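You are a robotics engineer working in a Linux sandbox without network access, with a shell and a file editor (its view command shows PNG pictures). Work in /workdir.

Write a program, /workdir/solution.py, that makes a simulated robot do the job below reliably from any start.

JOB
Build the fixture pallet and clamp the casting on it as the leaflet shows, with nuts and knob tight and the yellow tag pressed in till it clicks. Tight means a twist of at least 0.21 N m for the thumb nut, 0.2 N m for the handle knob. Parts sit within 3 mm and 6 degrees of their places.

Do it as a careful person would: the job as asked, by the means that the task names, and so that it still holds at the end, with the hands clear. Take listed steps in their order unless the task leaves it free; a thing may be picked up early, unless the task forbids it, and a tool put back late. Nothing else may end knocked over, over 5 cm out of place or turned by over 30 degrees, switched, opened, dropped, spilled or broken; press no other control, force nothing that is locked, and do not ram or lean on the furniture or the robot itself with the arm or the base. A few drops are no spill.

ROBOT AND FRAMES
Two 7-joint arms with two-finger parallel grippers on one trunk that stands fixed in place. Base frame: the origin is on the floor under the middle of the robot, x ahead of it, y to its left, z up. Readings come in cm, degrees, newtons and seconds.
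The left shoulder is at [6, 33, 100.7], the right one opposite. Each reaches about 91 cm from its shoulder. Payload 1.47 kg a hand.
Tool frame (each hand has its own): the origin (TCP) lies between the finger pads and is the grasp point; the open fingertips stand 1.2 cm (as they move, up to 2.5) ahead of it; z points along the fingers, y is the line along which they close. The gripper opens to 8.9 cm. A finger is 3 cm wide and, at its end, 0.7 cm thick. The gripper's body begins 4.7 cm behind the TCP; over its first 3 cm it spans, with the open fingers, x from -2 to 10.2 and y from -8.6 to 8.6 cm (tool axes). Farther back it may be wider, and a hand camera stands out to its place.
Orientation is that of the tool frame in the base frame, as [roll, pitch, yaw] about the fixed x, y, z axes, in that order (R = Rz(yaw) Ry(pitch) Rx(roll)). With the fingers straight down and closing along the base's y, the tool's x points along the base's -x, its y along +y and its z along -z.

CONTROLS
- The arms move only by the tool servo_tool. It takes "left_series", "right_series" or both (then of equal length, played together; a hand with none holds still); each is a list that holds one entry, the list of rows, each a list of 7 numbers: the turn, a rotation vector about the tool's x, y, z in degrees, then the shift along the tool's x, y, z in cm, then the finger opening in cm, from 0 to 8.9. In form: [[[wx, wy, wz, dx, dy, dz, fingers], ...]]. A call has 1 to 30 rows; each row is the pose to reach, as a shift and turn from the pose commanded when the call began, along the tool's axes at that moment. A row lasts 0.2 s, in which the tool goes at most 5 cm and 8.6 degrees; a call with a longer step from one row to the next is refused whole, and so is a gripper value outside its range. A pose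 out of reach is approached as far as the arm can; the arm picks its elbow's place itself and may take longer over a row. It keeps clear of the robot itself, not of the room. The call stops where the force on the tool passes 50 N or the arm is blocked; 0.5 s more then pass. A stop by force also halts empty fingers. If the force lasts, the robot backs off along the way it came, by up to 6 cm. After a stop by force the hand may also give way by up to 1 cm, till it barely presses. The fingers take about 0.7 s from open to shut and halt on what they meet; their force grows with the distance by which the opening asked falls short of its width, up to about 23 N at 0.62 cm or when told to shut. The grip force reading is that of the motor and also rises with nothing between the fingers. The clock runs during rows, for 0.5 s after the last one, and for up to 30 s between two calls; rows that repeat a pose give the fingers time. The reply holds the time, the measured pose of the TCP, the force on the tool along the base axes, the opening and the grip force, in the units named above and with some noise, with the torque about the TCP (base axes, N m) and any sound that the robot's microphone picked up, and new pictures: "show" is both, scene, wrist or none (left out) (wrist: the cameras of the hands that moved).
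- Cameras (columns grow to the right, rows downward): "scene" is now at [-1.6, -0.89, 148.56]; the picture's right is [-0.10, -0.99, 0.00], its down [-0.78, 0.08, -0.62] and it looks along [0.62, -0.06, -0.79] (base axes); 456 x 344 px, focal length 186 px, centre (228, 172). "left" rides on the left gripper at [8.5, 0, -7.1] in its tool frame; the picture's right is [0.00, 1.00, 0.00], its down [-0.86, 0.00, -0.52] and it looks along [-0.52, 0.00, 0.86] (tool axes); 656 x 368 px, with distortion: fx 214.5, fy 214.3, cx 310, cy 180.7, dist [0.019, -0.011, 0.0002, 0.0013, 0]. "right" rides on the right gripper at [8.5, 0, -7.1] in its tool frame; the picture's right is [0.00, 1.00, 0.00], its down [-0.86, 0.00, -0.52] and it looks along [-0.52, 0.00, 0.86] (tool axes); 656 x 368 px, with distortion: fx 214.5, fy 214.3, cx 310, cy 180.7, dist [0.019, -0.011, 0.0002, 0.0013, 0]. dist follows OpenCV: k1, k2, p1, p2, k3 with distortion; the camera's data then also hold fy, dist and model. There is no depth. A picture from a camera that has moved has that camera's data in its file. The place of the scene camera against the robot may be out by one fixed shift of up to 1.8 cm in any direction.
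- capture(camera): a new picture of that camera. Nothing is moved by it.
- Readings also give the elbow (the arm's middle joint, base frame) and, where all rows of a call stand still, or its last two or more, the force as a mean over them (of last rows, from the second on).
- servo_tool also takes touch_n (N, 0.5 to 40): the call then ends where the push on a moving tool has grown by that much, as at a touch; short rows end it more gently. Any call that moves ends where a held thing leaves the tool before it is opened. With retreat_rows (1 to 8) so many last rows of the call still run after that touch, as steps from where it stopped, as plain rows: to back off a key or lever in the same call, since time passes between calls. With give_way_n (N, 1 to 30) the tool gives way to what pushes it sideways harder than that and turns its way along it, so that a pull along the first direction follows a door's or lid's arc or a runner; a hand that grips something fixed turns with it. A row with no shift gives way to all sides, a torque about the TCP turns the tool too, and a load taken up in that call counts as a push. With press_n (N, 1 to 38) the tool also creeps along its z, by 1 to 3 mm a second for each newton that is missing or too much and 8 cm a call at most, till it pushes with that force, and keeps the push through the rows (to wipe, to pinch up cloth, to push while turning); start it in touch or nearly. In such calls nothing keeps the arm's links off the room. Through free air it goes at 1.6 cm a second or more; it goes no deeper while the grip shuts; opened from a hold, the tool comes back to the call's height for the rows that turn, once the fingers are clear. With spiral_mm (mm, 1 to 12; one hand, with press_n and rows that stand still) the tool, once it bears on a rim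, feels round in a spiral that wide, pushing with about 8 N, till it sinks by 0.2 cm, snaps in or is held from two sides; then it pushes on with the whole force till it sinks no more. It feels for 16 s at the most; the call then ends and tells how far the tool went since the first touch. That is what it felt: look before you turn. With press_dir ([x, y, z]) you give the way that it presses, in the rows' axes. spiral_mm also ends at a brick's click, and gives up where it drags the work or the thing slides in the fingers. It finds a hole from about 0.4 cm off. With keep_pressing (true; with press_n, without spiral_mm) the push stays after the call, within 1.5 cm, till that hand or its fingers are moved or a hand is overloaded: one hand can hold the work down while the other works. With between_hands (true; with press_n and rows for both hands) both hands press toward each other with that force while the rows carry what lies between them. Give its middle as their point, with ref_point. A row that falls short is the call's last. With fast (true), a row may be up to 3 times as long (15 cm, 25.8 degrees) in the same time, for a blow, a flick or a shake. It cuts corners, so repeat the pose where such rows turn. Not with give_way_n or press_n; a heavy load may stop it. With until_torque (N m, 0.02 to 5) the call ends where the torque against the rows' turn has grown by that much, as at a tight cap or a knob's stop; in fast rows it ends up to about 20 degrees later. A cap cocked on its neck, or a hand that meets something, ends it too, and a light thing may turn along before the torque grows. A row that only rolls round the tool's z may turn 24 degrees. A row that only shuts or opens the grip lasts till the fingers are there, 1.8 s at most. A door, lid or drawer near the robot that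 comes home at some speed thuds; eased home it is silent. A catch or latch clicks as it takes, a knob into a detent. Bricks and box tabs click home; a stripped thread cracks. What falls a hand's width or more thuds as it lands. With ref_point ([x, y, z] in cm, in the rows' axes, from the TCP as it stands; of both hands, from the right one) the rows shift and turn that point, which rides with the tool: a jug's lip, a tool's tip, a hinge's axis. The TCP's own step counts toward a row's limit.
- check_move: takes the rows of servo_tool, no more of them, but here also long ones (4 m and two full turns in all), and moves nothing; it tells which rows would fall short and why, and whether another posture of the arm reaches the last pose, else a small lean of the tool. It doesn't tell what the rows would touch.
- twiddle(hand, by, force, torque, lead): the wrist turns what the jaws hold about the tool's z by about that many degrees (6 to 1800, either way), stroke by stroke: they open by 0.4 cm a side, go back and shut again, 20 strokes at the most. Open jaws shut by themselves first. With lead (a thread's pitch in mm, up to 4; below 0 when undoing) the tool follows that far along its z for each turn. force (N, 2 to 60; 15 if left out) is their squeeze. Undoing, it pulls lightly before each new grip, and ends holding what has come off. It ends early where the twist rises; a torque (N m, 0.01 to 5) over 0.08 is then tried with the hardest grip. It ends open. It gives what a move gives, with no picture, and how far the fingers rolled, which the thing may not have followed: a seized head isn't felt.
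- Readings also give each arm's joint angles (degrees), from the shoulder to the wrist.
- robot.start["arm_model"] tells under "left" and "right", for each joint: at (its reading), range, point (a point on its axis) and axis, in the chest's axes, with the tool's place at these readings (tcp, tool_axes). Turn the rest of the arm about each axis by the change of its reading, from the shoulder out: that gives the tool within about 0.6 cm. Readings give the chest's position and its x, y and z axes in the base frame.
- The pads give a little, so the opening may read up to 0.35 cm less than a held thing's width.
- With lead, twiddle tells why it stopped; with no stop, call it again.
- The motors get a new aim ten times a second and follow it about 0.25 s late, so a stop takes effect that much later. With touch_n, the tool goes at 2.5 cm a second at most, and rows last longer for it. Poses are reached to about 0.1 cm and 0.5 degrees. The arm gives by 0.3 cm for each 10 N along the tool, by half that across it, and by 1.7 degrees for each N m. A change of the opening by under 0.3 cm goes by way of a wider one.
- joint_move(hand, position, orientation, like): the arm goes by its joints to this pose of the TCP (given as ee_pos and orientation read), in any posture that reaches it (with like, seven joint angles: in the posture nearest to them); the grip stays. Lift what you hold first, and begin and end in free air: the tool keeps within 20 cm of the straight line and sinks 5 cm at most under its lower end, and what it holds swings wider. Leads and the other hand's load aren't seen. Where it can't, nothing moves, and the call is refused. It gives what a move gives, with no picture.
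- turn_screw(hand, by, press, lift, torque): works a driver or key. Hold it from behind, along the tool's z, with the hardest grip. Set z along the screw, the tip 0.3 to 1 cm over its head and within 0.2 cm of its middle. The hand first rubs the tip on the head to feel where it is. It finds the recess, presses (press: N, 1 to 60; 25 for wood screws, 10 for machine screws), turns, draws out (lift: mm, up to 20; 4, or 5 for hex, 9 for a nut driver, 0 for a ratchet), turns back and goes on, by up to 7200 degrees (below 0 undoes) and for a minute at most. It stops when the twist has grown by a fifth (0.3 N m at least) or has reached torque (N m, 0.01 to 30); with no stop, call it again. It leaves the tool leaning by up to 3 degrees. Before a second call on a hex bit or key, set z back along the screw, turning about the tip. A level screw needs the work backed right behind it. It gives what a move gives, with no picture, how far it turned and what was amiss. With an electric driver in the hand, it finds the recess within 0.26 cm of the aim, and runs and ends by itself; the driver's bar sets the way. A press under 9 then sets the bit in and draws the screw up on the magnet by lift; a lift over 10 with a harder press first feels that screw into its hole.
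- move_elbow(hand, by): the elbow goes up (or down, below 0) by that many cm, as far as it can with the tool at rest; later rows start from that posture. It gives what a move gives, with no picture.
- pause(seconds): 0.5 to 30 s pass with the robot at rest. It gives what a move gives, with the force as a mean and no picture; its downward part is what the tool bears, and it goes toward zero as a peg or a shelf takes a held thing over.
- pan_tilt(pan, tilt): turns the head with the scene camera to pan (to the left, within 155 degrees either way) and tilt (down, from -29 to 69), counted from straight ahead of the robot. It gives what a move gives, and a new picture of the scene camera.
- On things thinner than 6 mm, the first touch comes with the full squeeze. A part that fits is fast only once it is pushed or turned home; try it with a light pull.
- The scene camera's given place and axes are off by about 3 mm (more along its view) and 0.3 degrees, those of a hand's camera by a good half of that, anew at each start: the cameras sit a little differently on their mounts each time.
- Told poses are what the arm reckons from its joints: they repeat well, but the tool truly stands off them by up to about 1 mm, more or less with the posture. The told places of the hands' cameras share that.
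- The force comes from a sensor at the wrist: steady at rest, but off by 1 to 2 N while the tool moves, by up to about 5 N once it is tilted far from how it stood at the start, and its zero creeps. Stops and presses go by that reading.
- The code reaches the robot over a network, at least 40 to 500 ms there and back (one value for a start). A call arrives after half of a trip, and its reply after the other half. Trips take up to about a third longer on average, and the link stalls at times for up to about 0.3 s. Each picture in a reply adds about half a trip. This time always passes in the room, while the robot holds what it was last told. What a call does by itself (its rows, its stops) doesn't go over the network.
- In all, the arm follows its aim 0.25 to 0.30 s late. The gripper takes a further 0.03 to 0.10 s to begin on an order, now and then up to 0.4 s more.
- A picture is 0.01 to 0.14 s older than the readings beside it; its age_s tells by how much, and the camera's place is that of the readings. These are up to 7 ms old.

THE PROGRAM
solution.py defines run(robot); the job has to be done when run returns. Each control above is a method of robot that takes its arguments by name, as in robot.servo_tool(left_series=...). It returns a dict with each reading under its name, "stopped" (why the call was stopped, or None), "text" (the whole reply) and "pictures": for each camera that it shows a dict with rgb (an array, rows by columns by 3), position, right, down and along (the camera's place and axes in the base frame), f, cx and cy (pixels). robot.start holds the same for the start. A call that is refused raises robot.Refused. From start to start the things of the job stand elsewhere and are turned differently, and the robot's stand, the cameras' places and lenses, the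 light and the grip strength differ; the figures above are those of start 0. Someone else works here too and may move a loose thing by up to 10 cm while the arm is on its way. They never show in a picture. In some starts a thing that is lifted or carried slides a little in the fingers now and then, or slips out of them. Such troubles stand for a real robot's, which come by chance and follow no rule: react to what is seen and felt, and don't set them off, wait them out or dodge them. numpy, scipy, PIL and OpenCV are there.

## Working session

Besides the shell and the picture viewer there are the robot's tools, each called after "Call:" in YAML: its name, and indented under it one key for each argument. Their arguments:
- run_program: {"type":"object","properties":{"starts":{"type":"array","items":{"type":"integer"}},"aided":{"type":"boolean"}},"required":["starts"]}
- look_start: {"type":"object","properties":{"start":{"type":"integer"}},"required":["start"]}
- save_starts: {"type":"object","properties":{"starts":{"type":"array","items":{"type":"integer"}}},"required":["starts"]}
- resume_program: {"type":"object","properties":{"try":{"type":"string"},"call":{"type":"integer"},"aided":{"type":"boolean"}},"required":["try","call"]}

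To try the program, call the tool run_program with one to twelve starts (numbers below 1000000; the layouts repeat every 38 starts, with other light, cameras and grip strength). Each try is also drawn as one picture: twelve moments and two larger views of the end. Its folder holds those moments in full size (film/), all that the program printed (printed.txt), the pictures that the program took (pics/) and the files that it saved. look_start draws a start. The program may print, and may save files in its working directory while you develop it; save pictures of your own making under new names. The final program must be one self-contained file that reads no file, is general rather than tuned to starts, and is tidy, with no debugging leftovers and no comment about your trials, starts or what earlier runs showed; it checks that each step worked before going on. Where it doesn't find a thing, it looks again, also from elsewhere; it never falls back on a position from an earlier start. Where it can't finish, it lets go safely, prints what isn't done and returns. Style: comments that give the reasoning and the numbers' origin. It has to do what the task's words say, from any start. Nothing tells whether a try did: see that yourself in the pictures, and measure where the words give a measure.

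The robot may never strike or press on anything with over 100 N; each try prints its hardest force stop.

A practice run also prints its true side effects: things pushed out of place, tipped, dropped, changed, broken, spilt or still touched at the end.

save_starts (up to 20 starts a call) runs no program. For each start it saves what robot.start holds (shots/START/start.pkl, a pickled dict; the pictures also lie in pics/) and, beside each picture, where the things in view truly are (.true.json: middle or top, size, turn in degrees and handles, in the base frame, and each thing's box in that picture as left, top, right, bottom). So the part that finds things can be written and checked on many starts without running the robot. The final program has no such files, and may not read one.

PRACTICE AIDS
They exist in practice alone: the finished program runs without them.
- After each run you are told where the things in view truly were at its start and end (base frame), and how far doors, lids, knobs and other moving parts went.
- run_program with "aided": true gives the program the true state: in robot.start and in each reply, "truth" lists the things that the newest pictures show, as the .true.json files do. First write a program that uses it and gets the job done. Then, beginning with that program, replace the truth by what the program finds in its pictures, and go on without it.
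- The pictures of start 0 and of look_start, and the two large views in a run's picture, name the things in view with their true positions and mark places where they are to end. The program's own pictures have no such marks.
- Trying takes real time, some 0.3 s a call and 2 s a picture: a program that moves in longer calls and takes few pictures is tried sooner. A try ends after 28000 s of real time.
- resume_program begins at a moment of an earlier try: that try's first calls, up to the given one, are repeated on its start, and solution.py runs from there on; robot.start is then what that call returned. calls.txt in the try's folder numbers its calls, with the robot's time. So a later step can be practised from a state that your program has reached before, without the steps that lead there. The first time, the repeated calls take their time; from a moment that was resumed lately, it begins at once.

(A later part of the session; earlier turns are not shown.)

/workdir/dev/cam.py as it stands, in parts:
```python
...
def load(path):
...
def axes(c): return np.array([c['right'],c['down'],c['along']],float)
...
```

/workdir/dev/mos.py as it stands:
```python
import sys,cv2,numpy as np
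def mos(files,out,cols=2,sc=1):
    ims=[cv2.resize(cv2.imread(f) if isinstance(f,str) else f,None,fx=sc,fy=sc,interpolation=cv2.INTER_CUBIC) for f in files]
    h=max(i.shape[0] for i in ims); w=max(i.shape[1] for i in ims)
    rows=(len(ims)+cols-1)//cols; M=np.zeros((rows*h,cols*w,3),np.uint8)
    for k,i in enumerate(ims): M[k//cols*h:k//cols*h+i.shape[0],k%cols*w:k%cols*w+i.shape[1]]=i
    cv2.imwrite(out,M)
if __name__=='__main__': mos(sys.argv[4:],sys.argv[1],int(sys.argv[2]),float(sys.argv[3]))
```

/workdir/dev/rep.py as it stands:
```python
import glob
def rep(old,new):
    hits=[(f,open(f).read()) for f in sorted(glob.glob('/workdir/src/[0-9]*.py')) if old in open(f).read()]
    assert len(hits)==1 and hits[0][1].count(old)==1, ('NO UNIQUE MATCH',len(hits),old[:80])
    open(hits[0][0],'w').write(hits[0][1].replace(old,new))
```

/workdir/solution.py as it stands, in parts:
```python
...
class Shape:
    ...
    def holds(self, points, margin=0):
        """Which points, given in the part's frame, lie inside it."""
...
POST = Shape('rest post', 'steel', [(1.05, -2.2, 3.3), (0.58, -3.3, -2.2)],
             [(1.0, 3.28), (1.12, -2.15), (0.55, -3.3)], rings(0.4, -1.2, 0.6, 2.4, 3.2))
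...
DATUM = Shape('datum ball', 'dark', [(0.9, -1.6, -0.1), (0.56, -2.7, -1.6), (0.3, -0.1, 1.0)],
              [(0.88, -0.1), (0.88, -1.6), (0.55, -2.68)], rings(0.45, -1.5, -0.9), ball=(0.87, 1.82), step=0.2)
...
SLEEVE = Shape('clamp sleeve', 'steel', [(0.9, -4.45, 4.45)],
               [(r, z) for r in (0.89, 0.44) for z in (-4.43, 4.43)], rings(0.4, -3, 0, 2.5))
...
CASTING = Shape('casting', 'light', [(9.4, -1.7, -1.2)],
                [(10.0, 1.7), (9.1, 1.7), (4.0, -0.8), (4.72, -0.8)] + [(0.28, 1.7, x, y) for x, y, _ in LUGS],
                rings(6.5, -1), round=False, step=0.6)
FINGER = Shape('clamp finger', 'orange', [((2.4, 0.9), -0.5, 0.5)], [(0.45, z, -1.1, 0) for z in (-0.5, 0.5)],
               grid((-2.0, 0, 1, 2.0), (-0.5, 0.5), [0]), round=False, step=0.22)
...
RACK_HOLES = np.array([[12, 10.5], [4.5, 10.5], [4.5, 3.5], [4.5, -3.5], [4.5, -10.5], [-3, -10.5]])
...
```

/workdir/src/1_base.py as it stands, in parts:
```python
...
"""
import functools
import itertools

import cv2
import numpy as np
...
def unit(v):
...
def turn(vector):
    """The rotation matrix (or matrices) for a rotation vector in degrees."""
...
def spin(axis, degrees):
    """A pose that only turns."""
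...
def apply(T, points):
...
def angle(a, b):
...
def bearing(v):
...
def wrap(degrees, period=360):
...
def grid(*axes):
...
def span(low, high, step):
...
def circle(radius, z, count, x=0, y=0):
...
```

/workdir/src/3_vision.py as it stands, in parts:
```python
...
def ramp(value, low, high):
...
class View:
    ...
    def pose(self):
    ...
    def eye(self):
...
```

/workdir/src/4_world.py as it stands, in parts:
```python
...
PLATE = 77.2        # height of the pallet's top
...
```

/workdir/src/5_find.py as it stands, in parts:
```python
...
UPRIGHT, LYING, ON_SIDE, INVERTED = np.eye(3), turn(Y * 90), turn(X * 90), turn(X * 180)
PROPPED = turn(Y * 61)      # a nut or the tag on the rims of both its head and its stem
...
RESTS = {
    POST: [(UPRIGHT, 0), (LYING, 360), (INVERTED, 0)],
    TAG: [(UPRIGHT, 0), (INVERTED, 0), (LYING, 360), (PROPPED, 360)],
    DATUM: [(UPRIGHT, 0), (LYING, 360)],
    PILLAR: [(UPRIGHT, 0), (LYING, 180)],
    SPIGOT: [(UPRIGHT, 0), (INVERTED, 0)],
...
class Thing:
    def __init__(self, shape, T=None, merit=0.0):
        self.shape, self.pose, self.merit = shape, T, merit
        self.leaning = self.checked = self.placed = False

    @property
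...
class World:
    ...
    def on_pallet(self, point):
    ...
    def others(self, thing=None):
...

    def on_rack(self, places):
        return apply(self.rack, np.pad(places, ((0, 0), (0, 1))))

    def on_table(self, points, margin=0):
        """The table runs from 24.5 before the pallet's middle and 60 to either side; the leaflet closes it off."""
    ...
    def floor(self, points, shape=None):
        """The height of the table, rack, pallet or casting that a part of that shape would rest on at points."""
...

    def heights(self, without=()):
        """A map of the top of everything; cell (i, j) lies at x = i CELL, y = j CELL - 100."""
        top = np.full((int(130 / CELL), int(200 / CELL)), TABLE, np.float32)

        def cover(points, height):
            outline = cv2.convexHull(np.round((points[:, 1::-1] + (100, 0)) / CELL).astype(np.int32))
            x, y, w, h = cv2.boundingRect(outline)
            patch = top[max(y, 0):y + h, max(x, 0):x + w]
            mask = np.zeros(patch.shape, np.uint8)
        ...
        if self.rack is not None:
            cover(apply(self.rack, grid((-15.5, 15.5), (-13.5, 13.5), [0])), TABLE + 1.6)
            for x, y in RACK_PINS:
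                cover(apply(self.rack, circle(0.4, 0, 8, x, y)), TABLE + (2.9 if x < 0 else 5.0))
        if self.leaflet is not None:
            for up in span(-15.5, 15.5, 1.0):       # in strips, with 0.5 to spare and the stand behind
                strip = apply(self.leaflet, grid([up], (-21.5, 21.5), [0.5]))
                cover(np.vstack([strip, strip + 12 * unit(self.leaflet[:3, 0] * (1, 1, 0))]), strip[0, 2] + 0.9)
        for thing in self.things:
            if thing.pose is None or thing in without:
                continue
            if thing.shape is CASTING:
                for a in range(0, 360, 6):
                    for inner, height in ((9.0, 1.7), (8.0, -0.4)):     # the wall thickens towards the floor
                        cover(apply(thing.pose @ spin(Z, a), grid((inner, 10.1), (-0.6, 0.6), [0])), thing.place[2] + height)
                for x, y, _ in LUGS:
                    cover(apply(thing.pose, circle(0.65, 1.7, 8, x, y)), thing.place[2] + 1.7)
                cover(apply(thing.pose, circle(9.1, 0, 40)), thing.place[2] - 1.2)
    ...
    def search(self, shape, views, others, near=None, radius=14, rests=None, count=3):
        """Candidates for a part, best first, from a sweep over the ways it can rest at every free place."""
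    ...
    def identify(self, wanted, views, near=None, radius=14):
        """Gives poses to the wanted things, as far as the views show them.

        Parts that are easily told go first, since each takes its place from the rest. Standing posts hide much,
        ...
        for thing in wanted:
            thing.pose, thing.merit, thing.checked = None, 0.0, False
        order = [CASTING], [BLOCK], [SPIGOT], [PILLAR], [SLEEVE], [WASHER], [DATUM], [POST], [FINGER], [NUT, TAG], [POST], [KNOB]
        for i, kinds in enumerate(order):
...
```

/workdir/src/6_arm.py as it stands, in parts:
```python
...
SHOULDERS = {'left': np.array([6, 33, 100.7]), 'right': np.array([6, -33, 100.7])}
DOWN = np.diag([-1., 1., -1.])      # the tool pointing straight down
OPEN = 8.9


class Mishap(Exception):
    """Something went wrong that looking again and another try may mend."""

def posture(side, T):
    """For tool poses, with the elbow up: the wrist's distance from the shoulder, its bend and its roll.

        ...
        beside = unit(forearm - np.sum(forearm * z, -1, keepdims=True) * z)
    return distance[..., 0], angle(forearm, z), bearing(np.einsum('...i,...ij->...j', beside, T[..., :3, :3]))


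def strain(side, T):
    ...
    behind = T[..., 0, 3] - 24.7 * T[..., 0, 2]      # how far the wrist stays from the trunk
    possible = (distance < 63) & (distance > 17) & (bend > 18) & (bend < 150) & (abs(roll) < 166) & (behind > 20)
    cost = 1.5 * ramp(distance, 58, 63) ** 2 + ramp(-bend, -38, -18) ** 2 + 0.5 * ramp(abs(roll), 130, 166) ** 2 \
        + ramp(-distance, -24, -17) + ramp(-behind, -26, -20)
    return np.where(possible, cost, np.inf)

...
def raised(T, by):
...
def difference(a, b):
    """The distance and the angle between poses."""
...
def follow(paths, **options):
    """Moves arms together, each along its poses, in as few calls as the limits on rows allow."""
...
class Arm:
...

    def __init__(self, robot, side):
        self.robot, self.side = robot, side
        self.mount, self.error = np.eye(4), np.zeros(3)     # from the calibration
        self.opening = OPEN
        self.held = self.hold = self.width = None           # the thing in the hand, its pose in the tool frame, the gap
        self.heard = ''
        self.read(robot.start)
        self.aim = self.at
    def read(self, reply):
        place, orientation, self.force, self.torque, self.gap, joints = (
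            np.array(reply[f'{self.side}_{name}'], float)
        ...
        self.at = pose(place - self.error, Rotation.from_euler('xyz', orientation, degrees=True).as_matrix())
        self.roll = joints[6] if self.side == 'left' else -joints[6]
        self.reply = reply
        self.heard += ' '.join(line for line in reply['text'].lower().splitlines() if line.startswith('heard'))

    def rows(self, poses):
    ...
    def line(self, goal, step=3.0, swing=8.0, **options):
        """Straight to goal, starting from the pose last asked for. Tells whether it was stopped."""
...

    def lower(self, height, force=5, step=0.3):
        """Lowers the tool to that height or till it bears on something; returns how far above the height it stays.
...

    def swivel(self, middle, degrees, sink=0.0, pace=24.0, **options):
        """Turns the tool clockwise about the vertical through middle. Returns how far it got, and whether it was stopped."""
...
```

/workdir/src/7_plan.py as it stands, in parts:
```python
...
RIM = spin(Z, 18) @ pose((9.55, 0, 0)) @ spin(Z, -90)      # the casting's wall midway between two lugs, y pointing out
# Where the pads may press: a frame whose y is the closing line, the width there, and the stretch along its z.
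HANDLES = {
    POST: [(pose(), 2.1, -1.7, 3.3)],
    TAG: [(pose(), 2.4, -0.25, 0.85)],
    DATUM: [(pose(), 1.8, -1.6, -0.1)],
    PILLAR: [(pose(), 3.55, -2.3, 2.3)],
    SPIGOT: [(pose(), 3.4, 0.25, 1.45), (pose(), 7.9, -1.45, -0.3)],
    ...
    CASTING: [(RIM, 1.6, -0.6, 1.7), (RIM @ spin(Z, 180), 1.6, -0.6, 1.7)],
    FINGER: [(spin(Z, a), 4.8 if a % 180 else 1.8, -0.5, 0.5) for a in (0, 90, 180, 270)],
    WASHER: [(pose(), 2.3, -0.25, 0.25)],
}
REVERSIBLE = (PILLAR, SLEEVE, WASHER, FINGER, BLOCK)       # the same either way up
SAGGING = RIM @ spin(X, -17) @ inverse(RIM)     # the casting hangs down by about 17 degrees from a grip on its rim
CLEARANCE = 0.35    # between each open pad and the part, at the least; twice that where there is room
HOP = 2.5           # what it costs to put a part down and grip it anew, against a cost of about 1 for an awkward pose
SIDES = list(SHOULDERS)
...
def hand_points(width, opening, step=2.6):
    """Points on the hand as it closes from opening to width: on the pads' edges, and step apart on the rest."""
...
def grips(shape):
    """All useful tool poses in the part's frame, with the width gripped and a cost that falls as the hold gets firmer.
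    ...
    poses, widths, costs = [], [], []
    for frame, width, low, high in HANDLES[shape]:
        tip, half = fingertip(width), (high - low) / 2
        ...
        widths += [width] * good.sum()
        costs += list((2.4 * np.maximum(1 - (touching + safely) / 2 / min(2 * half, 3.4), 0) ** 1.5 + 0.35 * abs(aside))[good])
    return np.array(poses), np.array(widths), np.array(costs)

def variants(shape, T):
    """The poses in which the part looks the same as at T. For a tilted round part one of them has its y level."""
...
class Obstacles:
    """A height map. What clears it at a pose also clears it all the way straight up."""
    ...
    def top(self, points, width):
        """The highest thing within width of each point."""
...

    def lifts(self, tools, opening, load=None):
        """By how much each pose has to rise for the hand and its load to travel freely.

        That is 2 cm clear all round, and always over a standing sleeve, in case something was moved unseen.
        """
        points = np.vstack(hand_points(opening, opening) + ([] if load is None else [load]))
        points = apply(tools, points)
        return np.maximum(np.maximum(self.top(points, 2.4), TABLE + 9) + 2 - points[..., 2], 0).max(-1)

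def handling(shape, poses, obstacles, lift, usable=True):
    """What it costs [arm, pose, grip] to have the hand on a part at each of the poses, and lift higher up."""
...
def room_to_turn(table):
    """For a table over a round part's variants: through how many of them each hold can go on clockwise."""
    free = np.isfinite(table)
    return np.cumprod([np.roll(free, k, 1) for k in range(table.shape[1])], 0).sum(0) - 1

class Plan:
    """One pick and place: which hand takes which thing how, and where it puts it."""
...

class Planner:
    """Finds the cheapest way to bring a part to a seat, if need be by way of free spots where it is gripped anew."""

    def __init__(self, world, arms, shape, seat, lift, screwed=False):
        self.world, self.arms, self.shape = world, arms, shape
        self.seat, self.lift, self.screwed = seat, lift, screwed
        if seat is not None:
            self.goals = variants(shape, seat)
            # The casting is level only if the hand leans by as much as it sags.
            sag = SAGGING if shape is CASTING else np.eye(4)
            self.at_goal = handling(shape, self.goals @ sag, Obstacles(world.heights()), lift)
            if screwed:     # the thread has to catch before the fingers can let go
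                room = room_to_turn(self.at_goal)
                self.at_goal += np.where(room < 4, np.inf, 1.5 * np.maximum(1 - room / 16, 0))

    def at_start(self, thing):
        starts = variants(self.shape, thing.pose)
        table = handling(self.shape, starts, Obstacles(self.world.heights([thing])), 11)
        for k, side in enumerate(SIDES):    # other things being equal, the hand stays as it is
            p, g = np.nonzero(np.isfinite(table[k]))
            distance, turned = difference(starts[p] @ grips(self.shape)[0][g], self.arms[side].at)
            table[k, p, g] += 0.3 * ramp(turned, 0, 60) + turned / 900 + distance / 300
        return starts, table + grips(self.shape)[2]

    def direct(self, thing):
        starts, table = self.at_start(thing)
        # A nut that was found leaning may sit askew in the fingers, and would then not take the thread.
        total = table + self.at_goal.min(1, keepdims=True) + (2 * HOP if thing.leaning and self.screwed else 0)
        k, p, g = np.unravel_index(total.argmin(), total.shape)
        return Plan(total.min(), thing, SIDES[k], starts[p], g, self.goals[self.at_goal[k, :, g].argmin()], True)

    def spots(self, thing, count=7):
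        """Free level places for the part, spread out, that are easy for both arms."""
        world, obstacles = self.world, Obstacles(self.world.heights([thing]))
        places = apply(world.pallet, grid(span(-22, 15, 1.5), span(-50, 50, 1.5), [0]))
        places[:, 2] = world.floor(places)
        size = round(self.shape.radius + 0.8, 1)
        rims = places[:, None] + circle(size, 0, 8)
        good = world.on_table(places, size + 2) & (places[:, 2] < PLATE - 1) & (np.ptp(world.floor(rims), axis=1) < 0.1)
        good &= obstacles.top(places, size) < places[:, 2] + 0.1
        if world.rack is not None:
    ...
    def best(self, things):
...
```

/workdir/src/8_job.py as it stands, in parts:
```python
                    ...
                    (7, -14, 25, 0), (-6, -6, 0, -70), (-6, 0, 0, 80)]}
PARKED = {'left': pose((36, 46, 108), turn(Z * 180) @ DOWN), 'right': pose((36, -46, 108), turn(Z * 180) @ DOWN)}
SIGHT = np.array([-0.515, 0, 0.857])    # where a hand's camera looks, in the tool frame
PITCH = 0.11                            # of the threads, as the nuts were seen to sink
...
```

Call:
run_program:
  starts: [26]

```text
start 26: the program ran to its end; ended at 88 s after 43 calls; force stops 0; side effects: none; picture: runs/017_start26/film.png
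truly, at the start (base frame, cm): rest post middle [83.6, -24.8, 77.3], turned -92.0 degrees; rest post middle [74.9, -43.0, 77.3], turned 100.0 degrees; rest post middle [91.6, -18.2, 77.3], turned 176.0 degrees; rest post middle [69.4, -42.8, 77.3], turned -95.0 degrees; centre pillar middle [64.6, -7.8, 76.3], turned 78.0 degrees; locating spigot middle [52.0, 30.1, 75.5], turned 25.0 degrees; datum ball middle [84.6, -0.3, 76.7], turned -48.0 degrees; handle block middle [66.2, 21.2, 75.1], turned -22.0 degrees; casting middle [72.3, 39.2, 75.7], turned -172.0 degrees; clamp sleeve middle [76.0, -27.0, 80.1], turned -90.0 degrees; clamp finger middle [45.9, 2.0, 74.5], turned -95.0 degrees; clamp washer middle [52.5, -27.0, 76.6], turned -90.0 degrees; clamp sleeve middle [76.0, -34.0, 80.1], turned -90.0 degrees; clamp finger middle [45.1, -19.3, 74.5], turned -1.0 degrees; clamp washer middle [52.5, -34.0, 76.6], turned -90.0 degrees; thumb nut middle [46.3, -31.9, 74.8], turned 170.0 degrees
truly, at the end (base frame, cm): rest post middle [83.6, -24.8, 77.3], turned -92.0 degrees; rest post middle [74.9, -43.0, 77.3], turned 100.0 degrees; rest post middle [91.6, -18.2, 77.3], turned 176.0 degrees; rest post middle [69.4, -42.8, 77.3], turned -95.0 degrees; centre pillar middle [64.6, -7.8, 76.3], turned 78.0 degrees; locating spigot middle [52.0, 30.1, 75.5], turned 25.0 degrees; datum ball middle [84.6, -0.3, 76.7], turned -48.0 degrees; handle block middle [66.2, 21.2, 75.1], turned -22.0 degrees; casting middle [72.3, 39.2, 75.7], turned -172.0 degrees; clamp sleeve middle [76.0, -26.9, 80.1], turned -86.0 degrees; clamp finger middle [45.9, 2.0, 74.5], turned -95.0 degrees; clamp washer middle [52.5, -27.0, 76.6], turned -90.0 degrees; clamp sleeve middle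 [76.0, -34.0, 80.1], turned -90.0 degrees; clamp finger middle [45.1, -19.3, 74.5], turned -1.0 degrees; clamp washer middle [52.5, -34.0, 76.6], turned -90.0 degrees; thumb nut middle [46.3, -31.9, 74.8], turned 170.0 degrees
, -10.4, 125.8, -5.3, 83.8, -17.6], 'right': [16.4, -34.9, -28.6, 125.1, -15.7, 86.5, -6.8]}
dict_keys(['at', 'range', 'point', 'axis', 'slides', 'tcp', 'tool_axes'])
60 0 62 bend 4 miss [0.13 0.15] [30.6, 59.6, -23.0, 67.0, 135.4, 5.5, -115.1] 
60 0 63 bend 7 miss [0.03 0.19] [28.5, 61.7, -19.9, 62.7, 129.7, 3.3, -111.1] 
60 0 63.5 bend 8 miss [0.08 0.58] [28.1, 62.9, -19.8, 60.9, 129.5, 3.3, -110.4] 
60 0 64 bend 11 miss [0.02 0.19] [26.4, 63.8, -16.6, 58.7, 122.5, 1.2, -106.0] 
60 0 64.4 bend 13 miss [0.03 0.18] [25.7, 64.6, -15.3, 57.3, 119.2, 0.5, -103.6] 
45 60 62 bend 22 miss [0.05 0.21] [37.3, 48.8, -26.2, 88.5, 84.8, 8.1, -125.4] 
45 60 63 bend 25 miss [0.06 0.51] [37.4, 50.5, -27.6, 86.4, 81.1, 10.0, -121.1] 
45 60 63.5 bend 27 miss [0.09 0.23] [37.1, 51.3, -27.5, 85.1, 81.1, 9.6, -120.4] 
45 60 64 bend 29 miss [0.07 0.15] [36.9, 52.4, -27.9, 83.8, 80.0, 10.3, -119.2] 
45 60 64.4 bend 31 miss [0.12 0.25] [36.6, 52.9, -28.1, 83.0, 79.4, 10.8, -118.5] 
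60 90 62 bend 4 miss [0.08 0.41] [17.6, 58.7, -4.6, 59.8, 151.9, -2.2, 123.2] 
60 90 63 bend 7 miss [0.08 0.35] [17.2, 61.6, -4.0, 55.0, 150.9, -3.8, 124.0] 
60 90 63.5 bend 8 miss [0.1  0.47] [14.9, 64.1, 1.2, 50.1, 147.2, -7.2, 124.1] 
60 90 64 bend 11 miss [0.08 0.41] [13.0, 66.1, 5.4, 46.5, 143.7, -9.3, 123.2] 
60 90 64.4 bend 13 miss [0.05 0.35] [13.6, 67.7, 4.9, 43.8, 143.5, -9.9, 124.1] 
60 150 62 bend 4 miss [0.1  0.22] [31.6, 60.0, -24.6, 67.2, 134.7, 6.4, 97.1] 
60 150 63 bend 7 miss [0.09 0.12] [29.7, 61.8, -21.8, 63.5, 129.6, 4.4, 100.7] 
60 150 63.5 bend 8 miss [0.11 0.12] [28.6, 62.9, -20.5, 61.5, 126.9, 3.5, 102.6] 
60 150 64 bend 11 miss [0.1  0.45] [27.6, 63.8, -18.7, 59.5, 122.5, 2.1, 105.3] 
60 150 64.4 bend 13 miss [0.1  0.08] [26.8, 64.9, -17.5, 57.8, 119.8, 1.6, 107.7] 
45 0 62 bend 22 miss [0.08 0.07] [63.0, 75.8, -73.1, 90.9, 113.9, 40.9, -57.3] 
45 0 63 bend 25 miss [0.07 0.07] [61.4, 76.4, -73.0, 88.2, 112.8, 40.7, -55.8] 
45 0 63.5 bend 27 miss [0.09 0.07] [60.4, 76.9, -72.8, 86.6, 112.4, 40.5, -55.0] 
45 0 64 bend 29 miss [0.1  0.07] [59.5, 77.3, -72.8, 85.0, 111.8, 40.5, -54.0] 
45 0 64.4 bend 31 miss [0.06 0.43] [59.0, 77.8, -72.8, 84.0, 111.3, 40.2, -53.4] 
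[84.4, 51.4, -135.9, 123.1, 33.4, 97.4, -59.6]
82.3 [-145.0, 42.6, 140.8, 124.2, -25.1, 91.1, 3.8] [35.95, -46.06, 108.04] [-179.8, 0.0, -0.3] None
86.7 [11.7, -33.7, -25.4, 125.6, -13.9, 85.6, -8.8] [35.97, -45.98, 107.94] [179.9, -0.1, 0.1] None
[ 36.03 -45.98 105.  ] [11.1, -34.1, -26.0, 130.6, -14.6, 80.9, -8.6]
```

```bash
cd /workdir; python - <<'E'
import pickle,glob,numpy as np
f=glob.glob('shots/*/start.pkl')[0]; s=pickle.load(open(f,'rb')); print(np.round(s['arm_model']['right']['range']).tolist())
E
cd dev; cat > t24.py <<'E'
"""model against logged joints"""
from lib import *
import re
rows=[]
for f in glob.glob('/workdir/runs/01[2347]_*/calls.log'):
    for l in open(f):
        m=re.search(r"\{'(left|right)_series.*? p=(\[.*?\]) o=(\[.*?\]).*? j=(\[.*?\])",l)
        if m and l.count(' p=')==1:
            s=m.group(1); T=pose(eval(m.group(2)),Rotation.from_euler('xyz',eval(m.group(3)),degrees=True).as_matrix()); j=eval(m.group(4))
            z=T[:3,2]; fl=T[:3,3]-24.7*z-SHOULDERS[s]; best=unit(fl-(fl@z)*z); d,b,r=posture(s,T)
            rb=bearing(best@T[:3,:3]); rows.append((d,b,r,rb,j[6]*(1 if s=='left' else -1),j[5],j[4],j[0],j[2],j[3],np.linalg.norm(fl-7.6*best)))
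R=np.array(rows); print(len(R))
for lo,hi in ((0,10),(10,18),(18,25),(25,35),(35,50),(50,180)):
    for fl in (0,1):
        k=(R[:,1]>=lo)&(R[:,1]<hi)&((abs(wrap(R[:,2]-R[:,3]))>90)==fl)
        if k.sum(): print(lo,hi,'flip',fl,k.sum(),'roll err model',np.percentile(abs(wrap(R[k,2]-R[k,4])),[50,90,100]),'best',np.percentile(abs(wrap(R[k,3]-R[k,4])),[50,90,100]),'j6',np.percentile(R[k,5],[0,50,100]),'|j5|',np.percentile(abs(R[k,6]),[50,100]))
E
python t24.py
```

```text
[[-175.0, 175.0], [-116.0, 118.0], [-175.0, 175.0], [-3.0, 181.0], [-175.0, 175.0], [-95.0, 178.0], [-175.0, 175.0]]
4893
0 10 flip 0 10 roll err model [113.98 146.37 147.89] best [113.79 146.3  146.42] j6 [-7.2  3.3  6.4] |j5| [134.85 151.9 ]
0 10 flip 1 6 roll err model [ 76.25 107.22 107.41] best [120.35 151.23 154.86] j6 [ 2.   8.5 10. ] |j5| [142.35 161.7 ]
10 18 flip 0 15 roll err model [ 73.42 129.7  146.97] best [ 73.33 129.98 146.53] j6 [-9.9  6.5 41.5] |j5| [115.8 143.7]
18 25 flip 0 6 roll err model [28.32 61.43 65.56] best [ 7.05 61.46 65.73] j6 [ 8.1  20.95 40.9 ] |j5| [  9.9 113.9]
18 25 flip 1 8 roll err model [1.19 1.53 1.53] best [96.15 96.26 96.34] j6 [22.2  22.25 22.5 ] |j5| [127.5 127.7]
25 35 flip 0 451 roll err model [ 5.31 34.85 61.08] best [ 8.72 22.46 73.26] j6 [ 9.6 30.1 40.7] |j5| [ 12.1 112.8]
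35 50 flip 0 1837 roll err model [ 8.19 16.31 59.05] best [10.58 25.64 43.25] j6 [31.5 43.9 87.2] |j5| [ 16.3 101.1]
50 180 flip 0 2560 roll err model [ 4.37 16.38 67.31] best [ 7.23 21.38 67.17] j6 [ 38.   60.5 132.3] |j5| [11.7 73.4]
```

```bash
cd /workdir/dev; cp -r ../src /tmp/src_backup_$(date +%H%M); python - <<'E'
from rep import rep
# ---- arm
rep('''OPEN = 8.9
''','''OPEN = 8.9
LAST_RESORT = 20    # the cost of a pose with the arm or the wrist almost straight, against about 1 for an awkward one
PARKED = {'left': pose((36, 46, 108), turn(Z * 180) @ DOWN), 'right': pose((36, -46, 108), turn(Z * 180) @ DOWN)}
RELAXED = {'left': [-11, -30, -9, 126, -4, 84, -19], 'right': [12, -34, -26, 126, -14, 86, -8]}     # the joints there
''')
rep('''    return distance[..., 0], angle(forearm, z), bearing(np.einsum('...i,...ij->...j', beside, T[..., :3, :3]))
''','''    # Where the wrist would have to bend backwards, the arm keeps it about straight and swings its elbow.
    forwards = unit(flange - np.sum(flange * z, -1, keepdims=True) * z)
    bent = np.sum(beside * forwards, -1) > 0
    beside = np.where(bent[..., None], beside, forwards)
    return (np.linalg.norm(flange - 7.6 * beside, axis=-1), angle(forearm, z) * bent,
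            bearing(np.einsum('...i,...ij->...j', beside, T[..., :3, :3])))
''')
rep('''    possible = (distance < 63) & (distance > 17) & (bend > 18) & (bend < 150) & (abs(roll) < 166) & (behind > 20)
    cost = 1.5 * ramp(distance, 58, 63) ** 2 + ramp(-bend, -38, -18) ** 2 + 0.5 * ramp(abs(roll), 130, 166) ** 2 \\
        + ramp(-distance, -24, -17) + ramp(-behind, -26, -20)
''','''    possible = (distance < 64) & (distance > 17) & (bend < 150) & (abs(roll) < 166) & (behind > 20)
    cost = 1.5 * ramp(distance, 58, 63) ** 2 + ramp(-bend, -38, -18) ** 2 + 0.5 * ramp(abs(roll), 130, 166) ** 2 \\
        + ramp(-distance, -24, -17) + ramp(-behind, -26, -20) + LAST_RESORT * ((distance > 63) | (bend < 18))
''')
rep('''    def __init__(self, robot, side):
        self.robot, self.side = robot, side
''','''    def __init__(self, robot, side, sounds):
        self.robot, self.side, self.sounds = robot, side, sounds
''')
rep('''        self.heard = ''
''','')
rep('''        place, orientation, self.force, self.torque, self.gap, joints = (''','''        place, orientation, self.force, self.torque, self.gap, self.joints = (''')
rep('''        self.roll = joints[6] if self.side == 'left' else -joints[6]
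        self.reply = reply
        self.heard += ' '.join(line for line in reply['text'].lower().splitlines() if line.startswith('heard'))
''','''        self.roll = self.joints[6] if self.side == 'left' else -self.joints[6]
        self.reply = reply
        self.sounds += re.findall('snap|pop', ' '.join(re.findall('^heard.*', reply['text'], re.MULTILINE)))
''')
rep('''import itertools
''','''import itertools
import re
''')
s=open('../src/6_arm.py').read(); a=s.index('    def lower(self'); b=s.index('    def swivel')
rep(s[a:b],'''    def lower(self, height, force=5, rim=-np.inf):
        """Lowers the tool to that height or till it bears on something; returns how far above the height it stays.

        A stop comes 0.25 s late, so it goes slowly at the end and about the height of a rim that it may meet.
        The moving sensor gives false touches, and a chamfer first feels like a stop. So it goes on, from where it
        was pushed aside to, for as long as it gains depth.
        """
        for tries in range(8):
            before, heights = self.at[2, 3], [self.aim[2, 3]]
            while len(heights) < 2 or heights[-1] > height:
                step = min(0.5, max(0.25, heights[-1] - height - 0.4), max(0.12, abs(heights[-1] - rim) - 0.35))
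                heights.append(max(heights[-1] - step, height - 0.08))
            place = (self.at if tries else self.aim)[:2, 3]
            stopped = follow({self: pose([(*place, z) for z in heights[1:]], self.aim[:3, :3])}, touch_n=force)['stopped']
            if not stopped or self.at[2, 3] < height + 0.1 or before - self.at[2, 3] < 0.06:
                break
        return self.at[2, 3] - height

    def feel_round(self):
        """Presses down in a spiral. Tells whether the held part found its hole or stud, or was already held by it."""
        reply = follow({self: np.array([self.aim] * 2)}, press_n=6, spiral_mm=3, press_dir=(-self.aim[2, :3]).tolist())
        self.aim = self.at
        return 'it sank and bears again' in reply['text']

    def twist(self, middle):
        """The torque on the tool about the vertical through middle, in N m."""
        return self.torque[2] + np.cross((self.at[:3, 3] - middle) / 100, self.force)[2]

    def unwind(self):
        """From the parked pose, back to the relaxed posture; it stays as it is if the way there is barred."""
        with contextlib.suppress(self.robot.Refused):
            self.read(self.robot.joint_move(hand=self.side, position=PARKED[self.side][:3, 3].tolist(),
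                                            orientation=[180, 0, 0], like=RELAXED[self.side]))
            self.aim = self.at

''')
rep('''import functools
''','''import contextlib
import functools
''')
rep('''PARKED = {'left': pose((36, 46, 108), turn(Z * 180) @ DOWN), 'right': pose((36, -46, 108), turn(Z * 180) @ DOWN)}
SIGHT''','SIGHT')
# ---- things
rep('''        self.leaning = self.checked = self.placed = False
''','''        self.leaning = self.perched = False     # on an edge; part of the way down its bush or stud
        self.checked = self.moved = self.placed = False
''')
rep('''    def on_rack(self, places):''','''    def loose(self, shape=None):
        return [thing for thing in self.things if not thing.placed and shape in (None, thing.shape)]

    def on_rack(self, places):''')
rep('''    def heights(self, without=()):''','''    def heights(self, without=(), also=()):''')
rep('''        for thing in self.things:
            if thing.pose is None or thing in without:''','''        for thing in self.things + list(also):
            if thing.pose is None or thing in without:''')
rep('''            thing.pose, thing.merit, thing.checked = None, 0.0, False
''','''            thing.pose, thing.merit, thing.checked, thing.perched = None, 0.0, False, False
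''')
# ---- planner
rep('''# Where the pads may press: a frame whose y is the closing line, the width there, and the stretch along its z.''',
'''# Where the pads may press: a frame whose y is the closing line, the width there, the stretch along its z, and
# what a hold off the middle costs.''')
rep('''    FINGER: [(spin(Z, a), 4.8 if a % 180 else 1.8, -0.5, 0.5) for a in (0, 90, 180, 270)],
''','''    FINGER: [(spin(Z, a), 1.8, -0.5, 0.5) for a in (0, 180)]
    + [(spin(Z, a) @ pose((x, 0, 0)), 4.8, -0.5, 0.5, 2 * abs(x)) for a in (90, 270) for x in (-0.6, 0, 0.6)],
''')
rep('''    for frame, width, low, high in HANDLES[shape]:''','''    for frame, width, low, high, *extra in HANDLES[shape]:''')
rep('''        costs += list((2.4 * np.maximum(1 - (touching + safely) / 2 / min(2 * half, 3.4), 0) ** 1.5 + 0.35 * abs(aside))[good])
''','''        firmness = np.minimum((touching + safely) / 2 / min(2 * half, 3.4), 1)
        costs += list((2.4 * (1 - firmness) ** 1.5 + 0.35 * abs(aside) + sum(extra))[good])
''')
rep('''    def lifts(self, tools, opening, load=None):
        """By how much each pose has to rise for the hand and its load to travel freely.

        That is 2 cm clear all round, and always over a standing sleeve, in case something was moved unseen.
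        """
        points = np.vstack(hand_points(opening, opening) + ([] if load is None else [load]))
        points = apply(tools, points)
''','''    def admit(self, tool, width, opening):
        pads, rest = hand_points(width, opening, 1.3)
        return self.room(tool[None], pads, 0.2)[0] > 0.12 and self.room(tool[None], rest, 0.6)[0] > 0.4

    def lifts(self, tools, opening, load=None):
        """By how much each pose has to rise for the hand and its load to travel freely.

        That is 2 cm clear all round, and always over a standing sleeve, in case something was moved unseen.
        """
        points = apply(tools, np.vstack(hand_points(opening, opening)))
        if load is not None:
            points = np.concatenate([points, apply(tools, load) - (SLIDE - 2) * Z], 1)
''')
rep('''HOP = 2.5 ''','''SLIDE = 3.5         # how far a part may slide down between the pads and still be held
HOP = 2.5 ''')
rep('''    free = np.isfinite(table)
''','''    free = table < LAST_RESORT
''')
s=open('../src/7_plan.py').read(); a=s.index('class Planner:')
rep(s[a:],'''class Planner:
    """Finds the cheapest way to bring a part to its step's seat, if need be by way of free spots where it is gripped anew.

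    Without a step, the part only has to get out of the way.
    """

    def __init__(self, world, arms, shape, step=None):
        self.world, self.arms, self.shape, self.step = world, arms, shape, step
        self.holds, _, self.grip_costs = grips(shape)

    def at_start(self, thing, without=(), also=()):
        starts = variants(self.shape, thing.pose)
        table = handling(self.shape, starts, Obstacles(self.world.heights([thing, *without], also)), 12)
        for k, side in enumerate(SIDES):    # other things being equal, the hand stays as it is
            p, g = np.nonzero(np.isfinite(table[k]))
            distance, turned = difference(starts[p] @ self.holds[g], self.arms[side].at)
            table[k, p, g] += 0.3 * ramp(turned, 0, 60) + turned / 900 + distance / 300
        return starts, table + self.grip_costs

    def at_goal(self, without):
        step = self.step
        goals = variants(self.shape, raised(self.world.pallet @ step.seat, step.drop))
        # The casting is level only if the hand leans by as much as it sags.
        sag = SAGGING if self.shape is CASTING else np.eye(4)
        table = handling(self.shape, goals @ sag, Obstacles(self.world.heights(without)), step.lift)
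        if step.screwed:     # the thread has to catch before the fingers can let go
            room = room_to_turn(table)
            table += np.where(room < 4, np.inf, 1.5 * np.maximum(1 - room / 16, 0))
        return goals, table

    def direct(self, thing, starts, table, goals, at_goal):
        # A part that was found leaning may sit askew in the fingers, so it had better be laid down once.
        total = table + at_goal.min(1, keepdims=True) + 2 * HOP * (thing.leaning and not thing.moved)
        k, p, g = np.unravel_index(total.argmin(), total.shape)
        return Plan(total.min(), thing, SIDES[k], starts[p], g, goals[at_goal[k, :, g].argmin()], True)

    def spots(self, thing, count=7):
        """Free level places for the part, spread out, that are easy for both arms."""
        world, obstacles = self.world, Obstacles(self.world.heights([thing]))
        places = apply(world.pallet, grid(span(-22, 15, 1.5), span(-50, 50, 1.5), [0]))
        places[:, 2] = world.floor(places)
        size = round(self.shape.radius + 0.8, 1)
        rims = places[:, None] + circle(size, 0, 8)
        good = world.on_table(places, size + 2) & (places[:, 2] < PLATE - 1) & (np.ptp(world.floor(rims), axis=1) < 0.1)
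        good &= obstacles.top(places, size) < places[:, 2] + 0.1
        if world.rack is not None:
            good &= np.linalg.norm(places[:, None, :2] - world.on_rack(RACK_HOLES)[:, :2], axis=2).min(1) > size + 0.5
        if self.step is None:       # it will stay for a while, so not where the hands have work
            for busy, radius in [(world.on_pallet((-4, 0, 0)), 22)] + ([] if thing.pose is None else [(thing.place, 10)]):
                good &= np.linalg.norm((places - busy)[:, :2], axis=1) > radius
        places = places[good]
        away = np.array([np.linalg.norm((places - shoulder)[:, :2], axis=1) for shoulder in SHOULDERS.values()])
        cost = ramp(away.max(0), 60, 90) * 3 + ramp(-away.min(0), -36, -24)
        cost += sum(0.4 * (obstacles.top(places, width) > places[:, 2] + rise) for width, rise in ((4, 0.5), (4, 2), (6, 2)))
        chosen = []
        while len(chosen) < count and np.isfinite(cost).any():
            chosen.append(places[cost.argmin()])
            cost[np.linalg.norm(places - chosen[-1], axis=1) < 7] = np.inf
        return chosen, obstacles

    def roundabout(self, thing, starts, table, to_go):
        """The first move of the best way with up to two stops. to_go is the cost [arm, grip] at the seat."""
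        shape, grip_costs = self.shape, self.grip_costs
        spots, obstacles = self.spots(thing)
        tilted = (abs(thing.pose[2, 2]) if shape in REVERSIBLE else thing.pose[2, 2]) < 0.8
        rests = [turn(Z * yaw) @ axes for axes, period in RESTS[shape] for yaw in range(0, period or 1, 45)
                 if axes is UPRIGHT or axes is not PROPPED and (tilted or shape in (POST, DATUM, SLEEVE))]
        stops = [variants(shape, raised(pose(spot, axes), -(shape.surface @ axes.T)[:, 2].min())) for spot in spots for axes in rests]
        if not stops or not np.isfinite(table).any():
            return Plan(np.inf, thing, SIDES[0], starts[0], 0, None, False)
        # To save time, only the firmer ones of the grips are tried: of those at the start, at the seat and in between.
        usable = grip_costs <= np.percentile(grip_costs, 10)
        for costs in table.min((0, 1)), to_go.min(0) + grip_costs:
            if np.isfinite(costs).any():
                good = costs < costs.min() + 5
                usable |= good & (grip_costs <= np.percentile(grip_costs[good], 50) + 0.3)
        at_stops = handling(shape, np.concatenate(stops), obstacles, 12, usable).reshape(2, len(stops), len(starts), -1)
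        best = at_stops.min(2)
        # Standing on a thin stem is shaky.
        extra = HOP + np.array([1.5 * (shape in (POST, DATUM) and stop[0, 2, 2] > 0.9) for stop in stops])
        values = extra + (best + (to_go + grip_costs)[:, None]).min((0, 2)) if self.step else extra
        onward = (best + values[:, None]).min(1)
        values = np.minimum(values, extra + (best + (onward + grip_costs)[:, None]).min((0, 2)))
        onward = best + values[:, None]
        total = table + onward.min(1, keepdims=True)
        k, p, g = np.unravel_index(total.argmin(), total.shape)
        stop = onward[k, :, g].argmin()
        return Plan(total.min(), thing, SIDES[k], starts[p], g, stops[stop][at_stops[k, stop, :, g].argmin()], False)

    def best(self, things):
        starts = [(thing, *self.at_start(thing)) for thing in things]
        plans, to_go = [], np.zeros((2, len(self.holds)))
        if self.step:
            goals, at_goal = self.at_goal(things if len(things) == 1 else ())
            plans, to_go = [self.direct(*start, goals, at_goal) for start in starts], at_goal.min(1)
        if min([plan.cost for plan in plans] + [np.inf]) > HOP + 2:
            plans += [self.roundabout(*start, to_go) for start in starts]
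        return min(plans, key=lambda plan: plan.cost)

    def in_the_way(self, things):
        """The loose neighbours that make the things hard to grip, the worst first."""
        blame = []
        for thing in things:
            near = [other for other in self.world.others(thing) if not other.placed and other.shape is not CASTING
                    and np.linalg.norm(other.place - thing.place) < 25]

            def cost(without):
                return min(self.at_start(thing, without)[1].min(), 2 * LAST_RESORT)

            now, freed = cost([]), cost(near)
            if freed < now - HOP:
                # What is gained if it goes, and what is lost if it is the only one that stays.
                blame += [(now - cost([other]) + cost(set(near) - {other}) - freed, other) for other in near]
        return [other for gain, other in sorted(blame, key=lambda pair: -pair[0]) if gain > HOP]
''')
E
grep -n "it sank" /workdir/runs/014_start12/calls.log | head -3 | cut -c300-700; grep -h "spiral_mm" /workdir/runs/014_*/calls.log | sed 's/.*\(stopped\|the spiral\|since\)/\1/' | sed 's/[-0-9.]\+//g' | sort | uniq -c | sort -rn | head
```

```text
.01] gap=2.08 j=[17.4, 35.5, 8.8, 95.8, -27.8, 42.4, -105.9] TRUE[-0.01  0.07  0.03] tilt 1/1 the left tool went since the first touch: [0.16, 0.18, -1.08] | stopped in row 2 (left hand): it sank and bears again, or is held from two sides; the commanded pose is now the measured one
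ap=2.08 j=[16.0, 36.4, 10.2, 93.9, -26.0, 44.5, -108.5] TRUE[-0.01  0.03 -0.01] tilt 3/1 the left tool went since the first touch: [-0.19, 0.16, -1.05] | stopped in row 2 (left hand): it sank and bears again, or is held from two sides; the commanded pose is now the measured one
-0.01] gap=2.35 j=[47.6, 38.4, -0.1, 91.5, -0.1, 49.7, 107.1]  the right tool went since the first touch: [-0.02, -0.1, 0.02] | stopped in row 2 (right hand): it sank and bears again, or is held from two sides; the commanded pose is now the measured one
     36 stopped in row  (left hand): it sank and bears again, or is held from two sides; the commanded pose is now the measured one
     14 since the first touch: [, , ]
     13 stopped in row  (right hand): it sank and bears again, or is held from two sides; the commanded pose is now the measured one
      1  t= real= servo_tool {'right_series': 'rows last [, , , , , , ]', 'press_n': , 'spiral_mm': , 'press_dir': [, , ]} p=[, , ] o=[, , ] F=[, , ] T=[, , ] gap= j=[, , , , , , ] TRUE[    ] tilt / 
```

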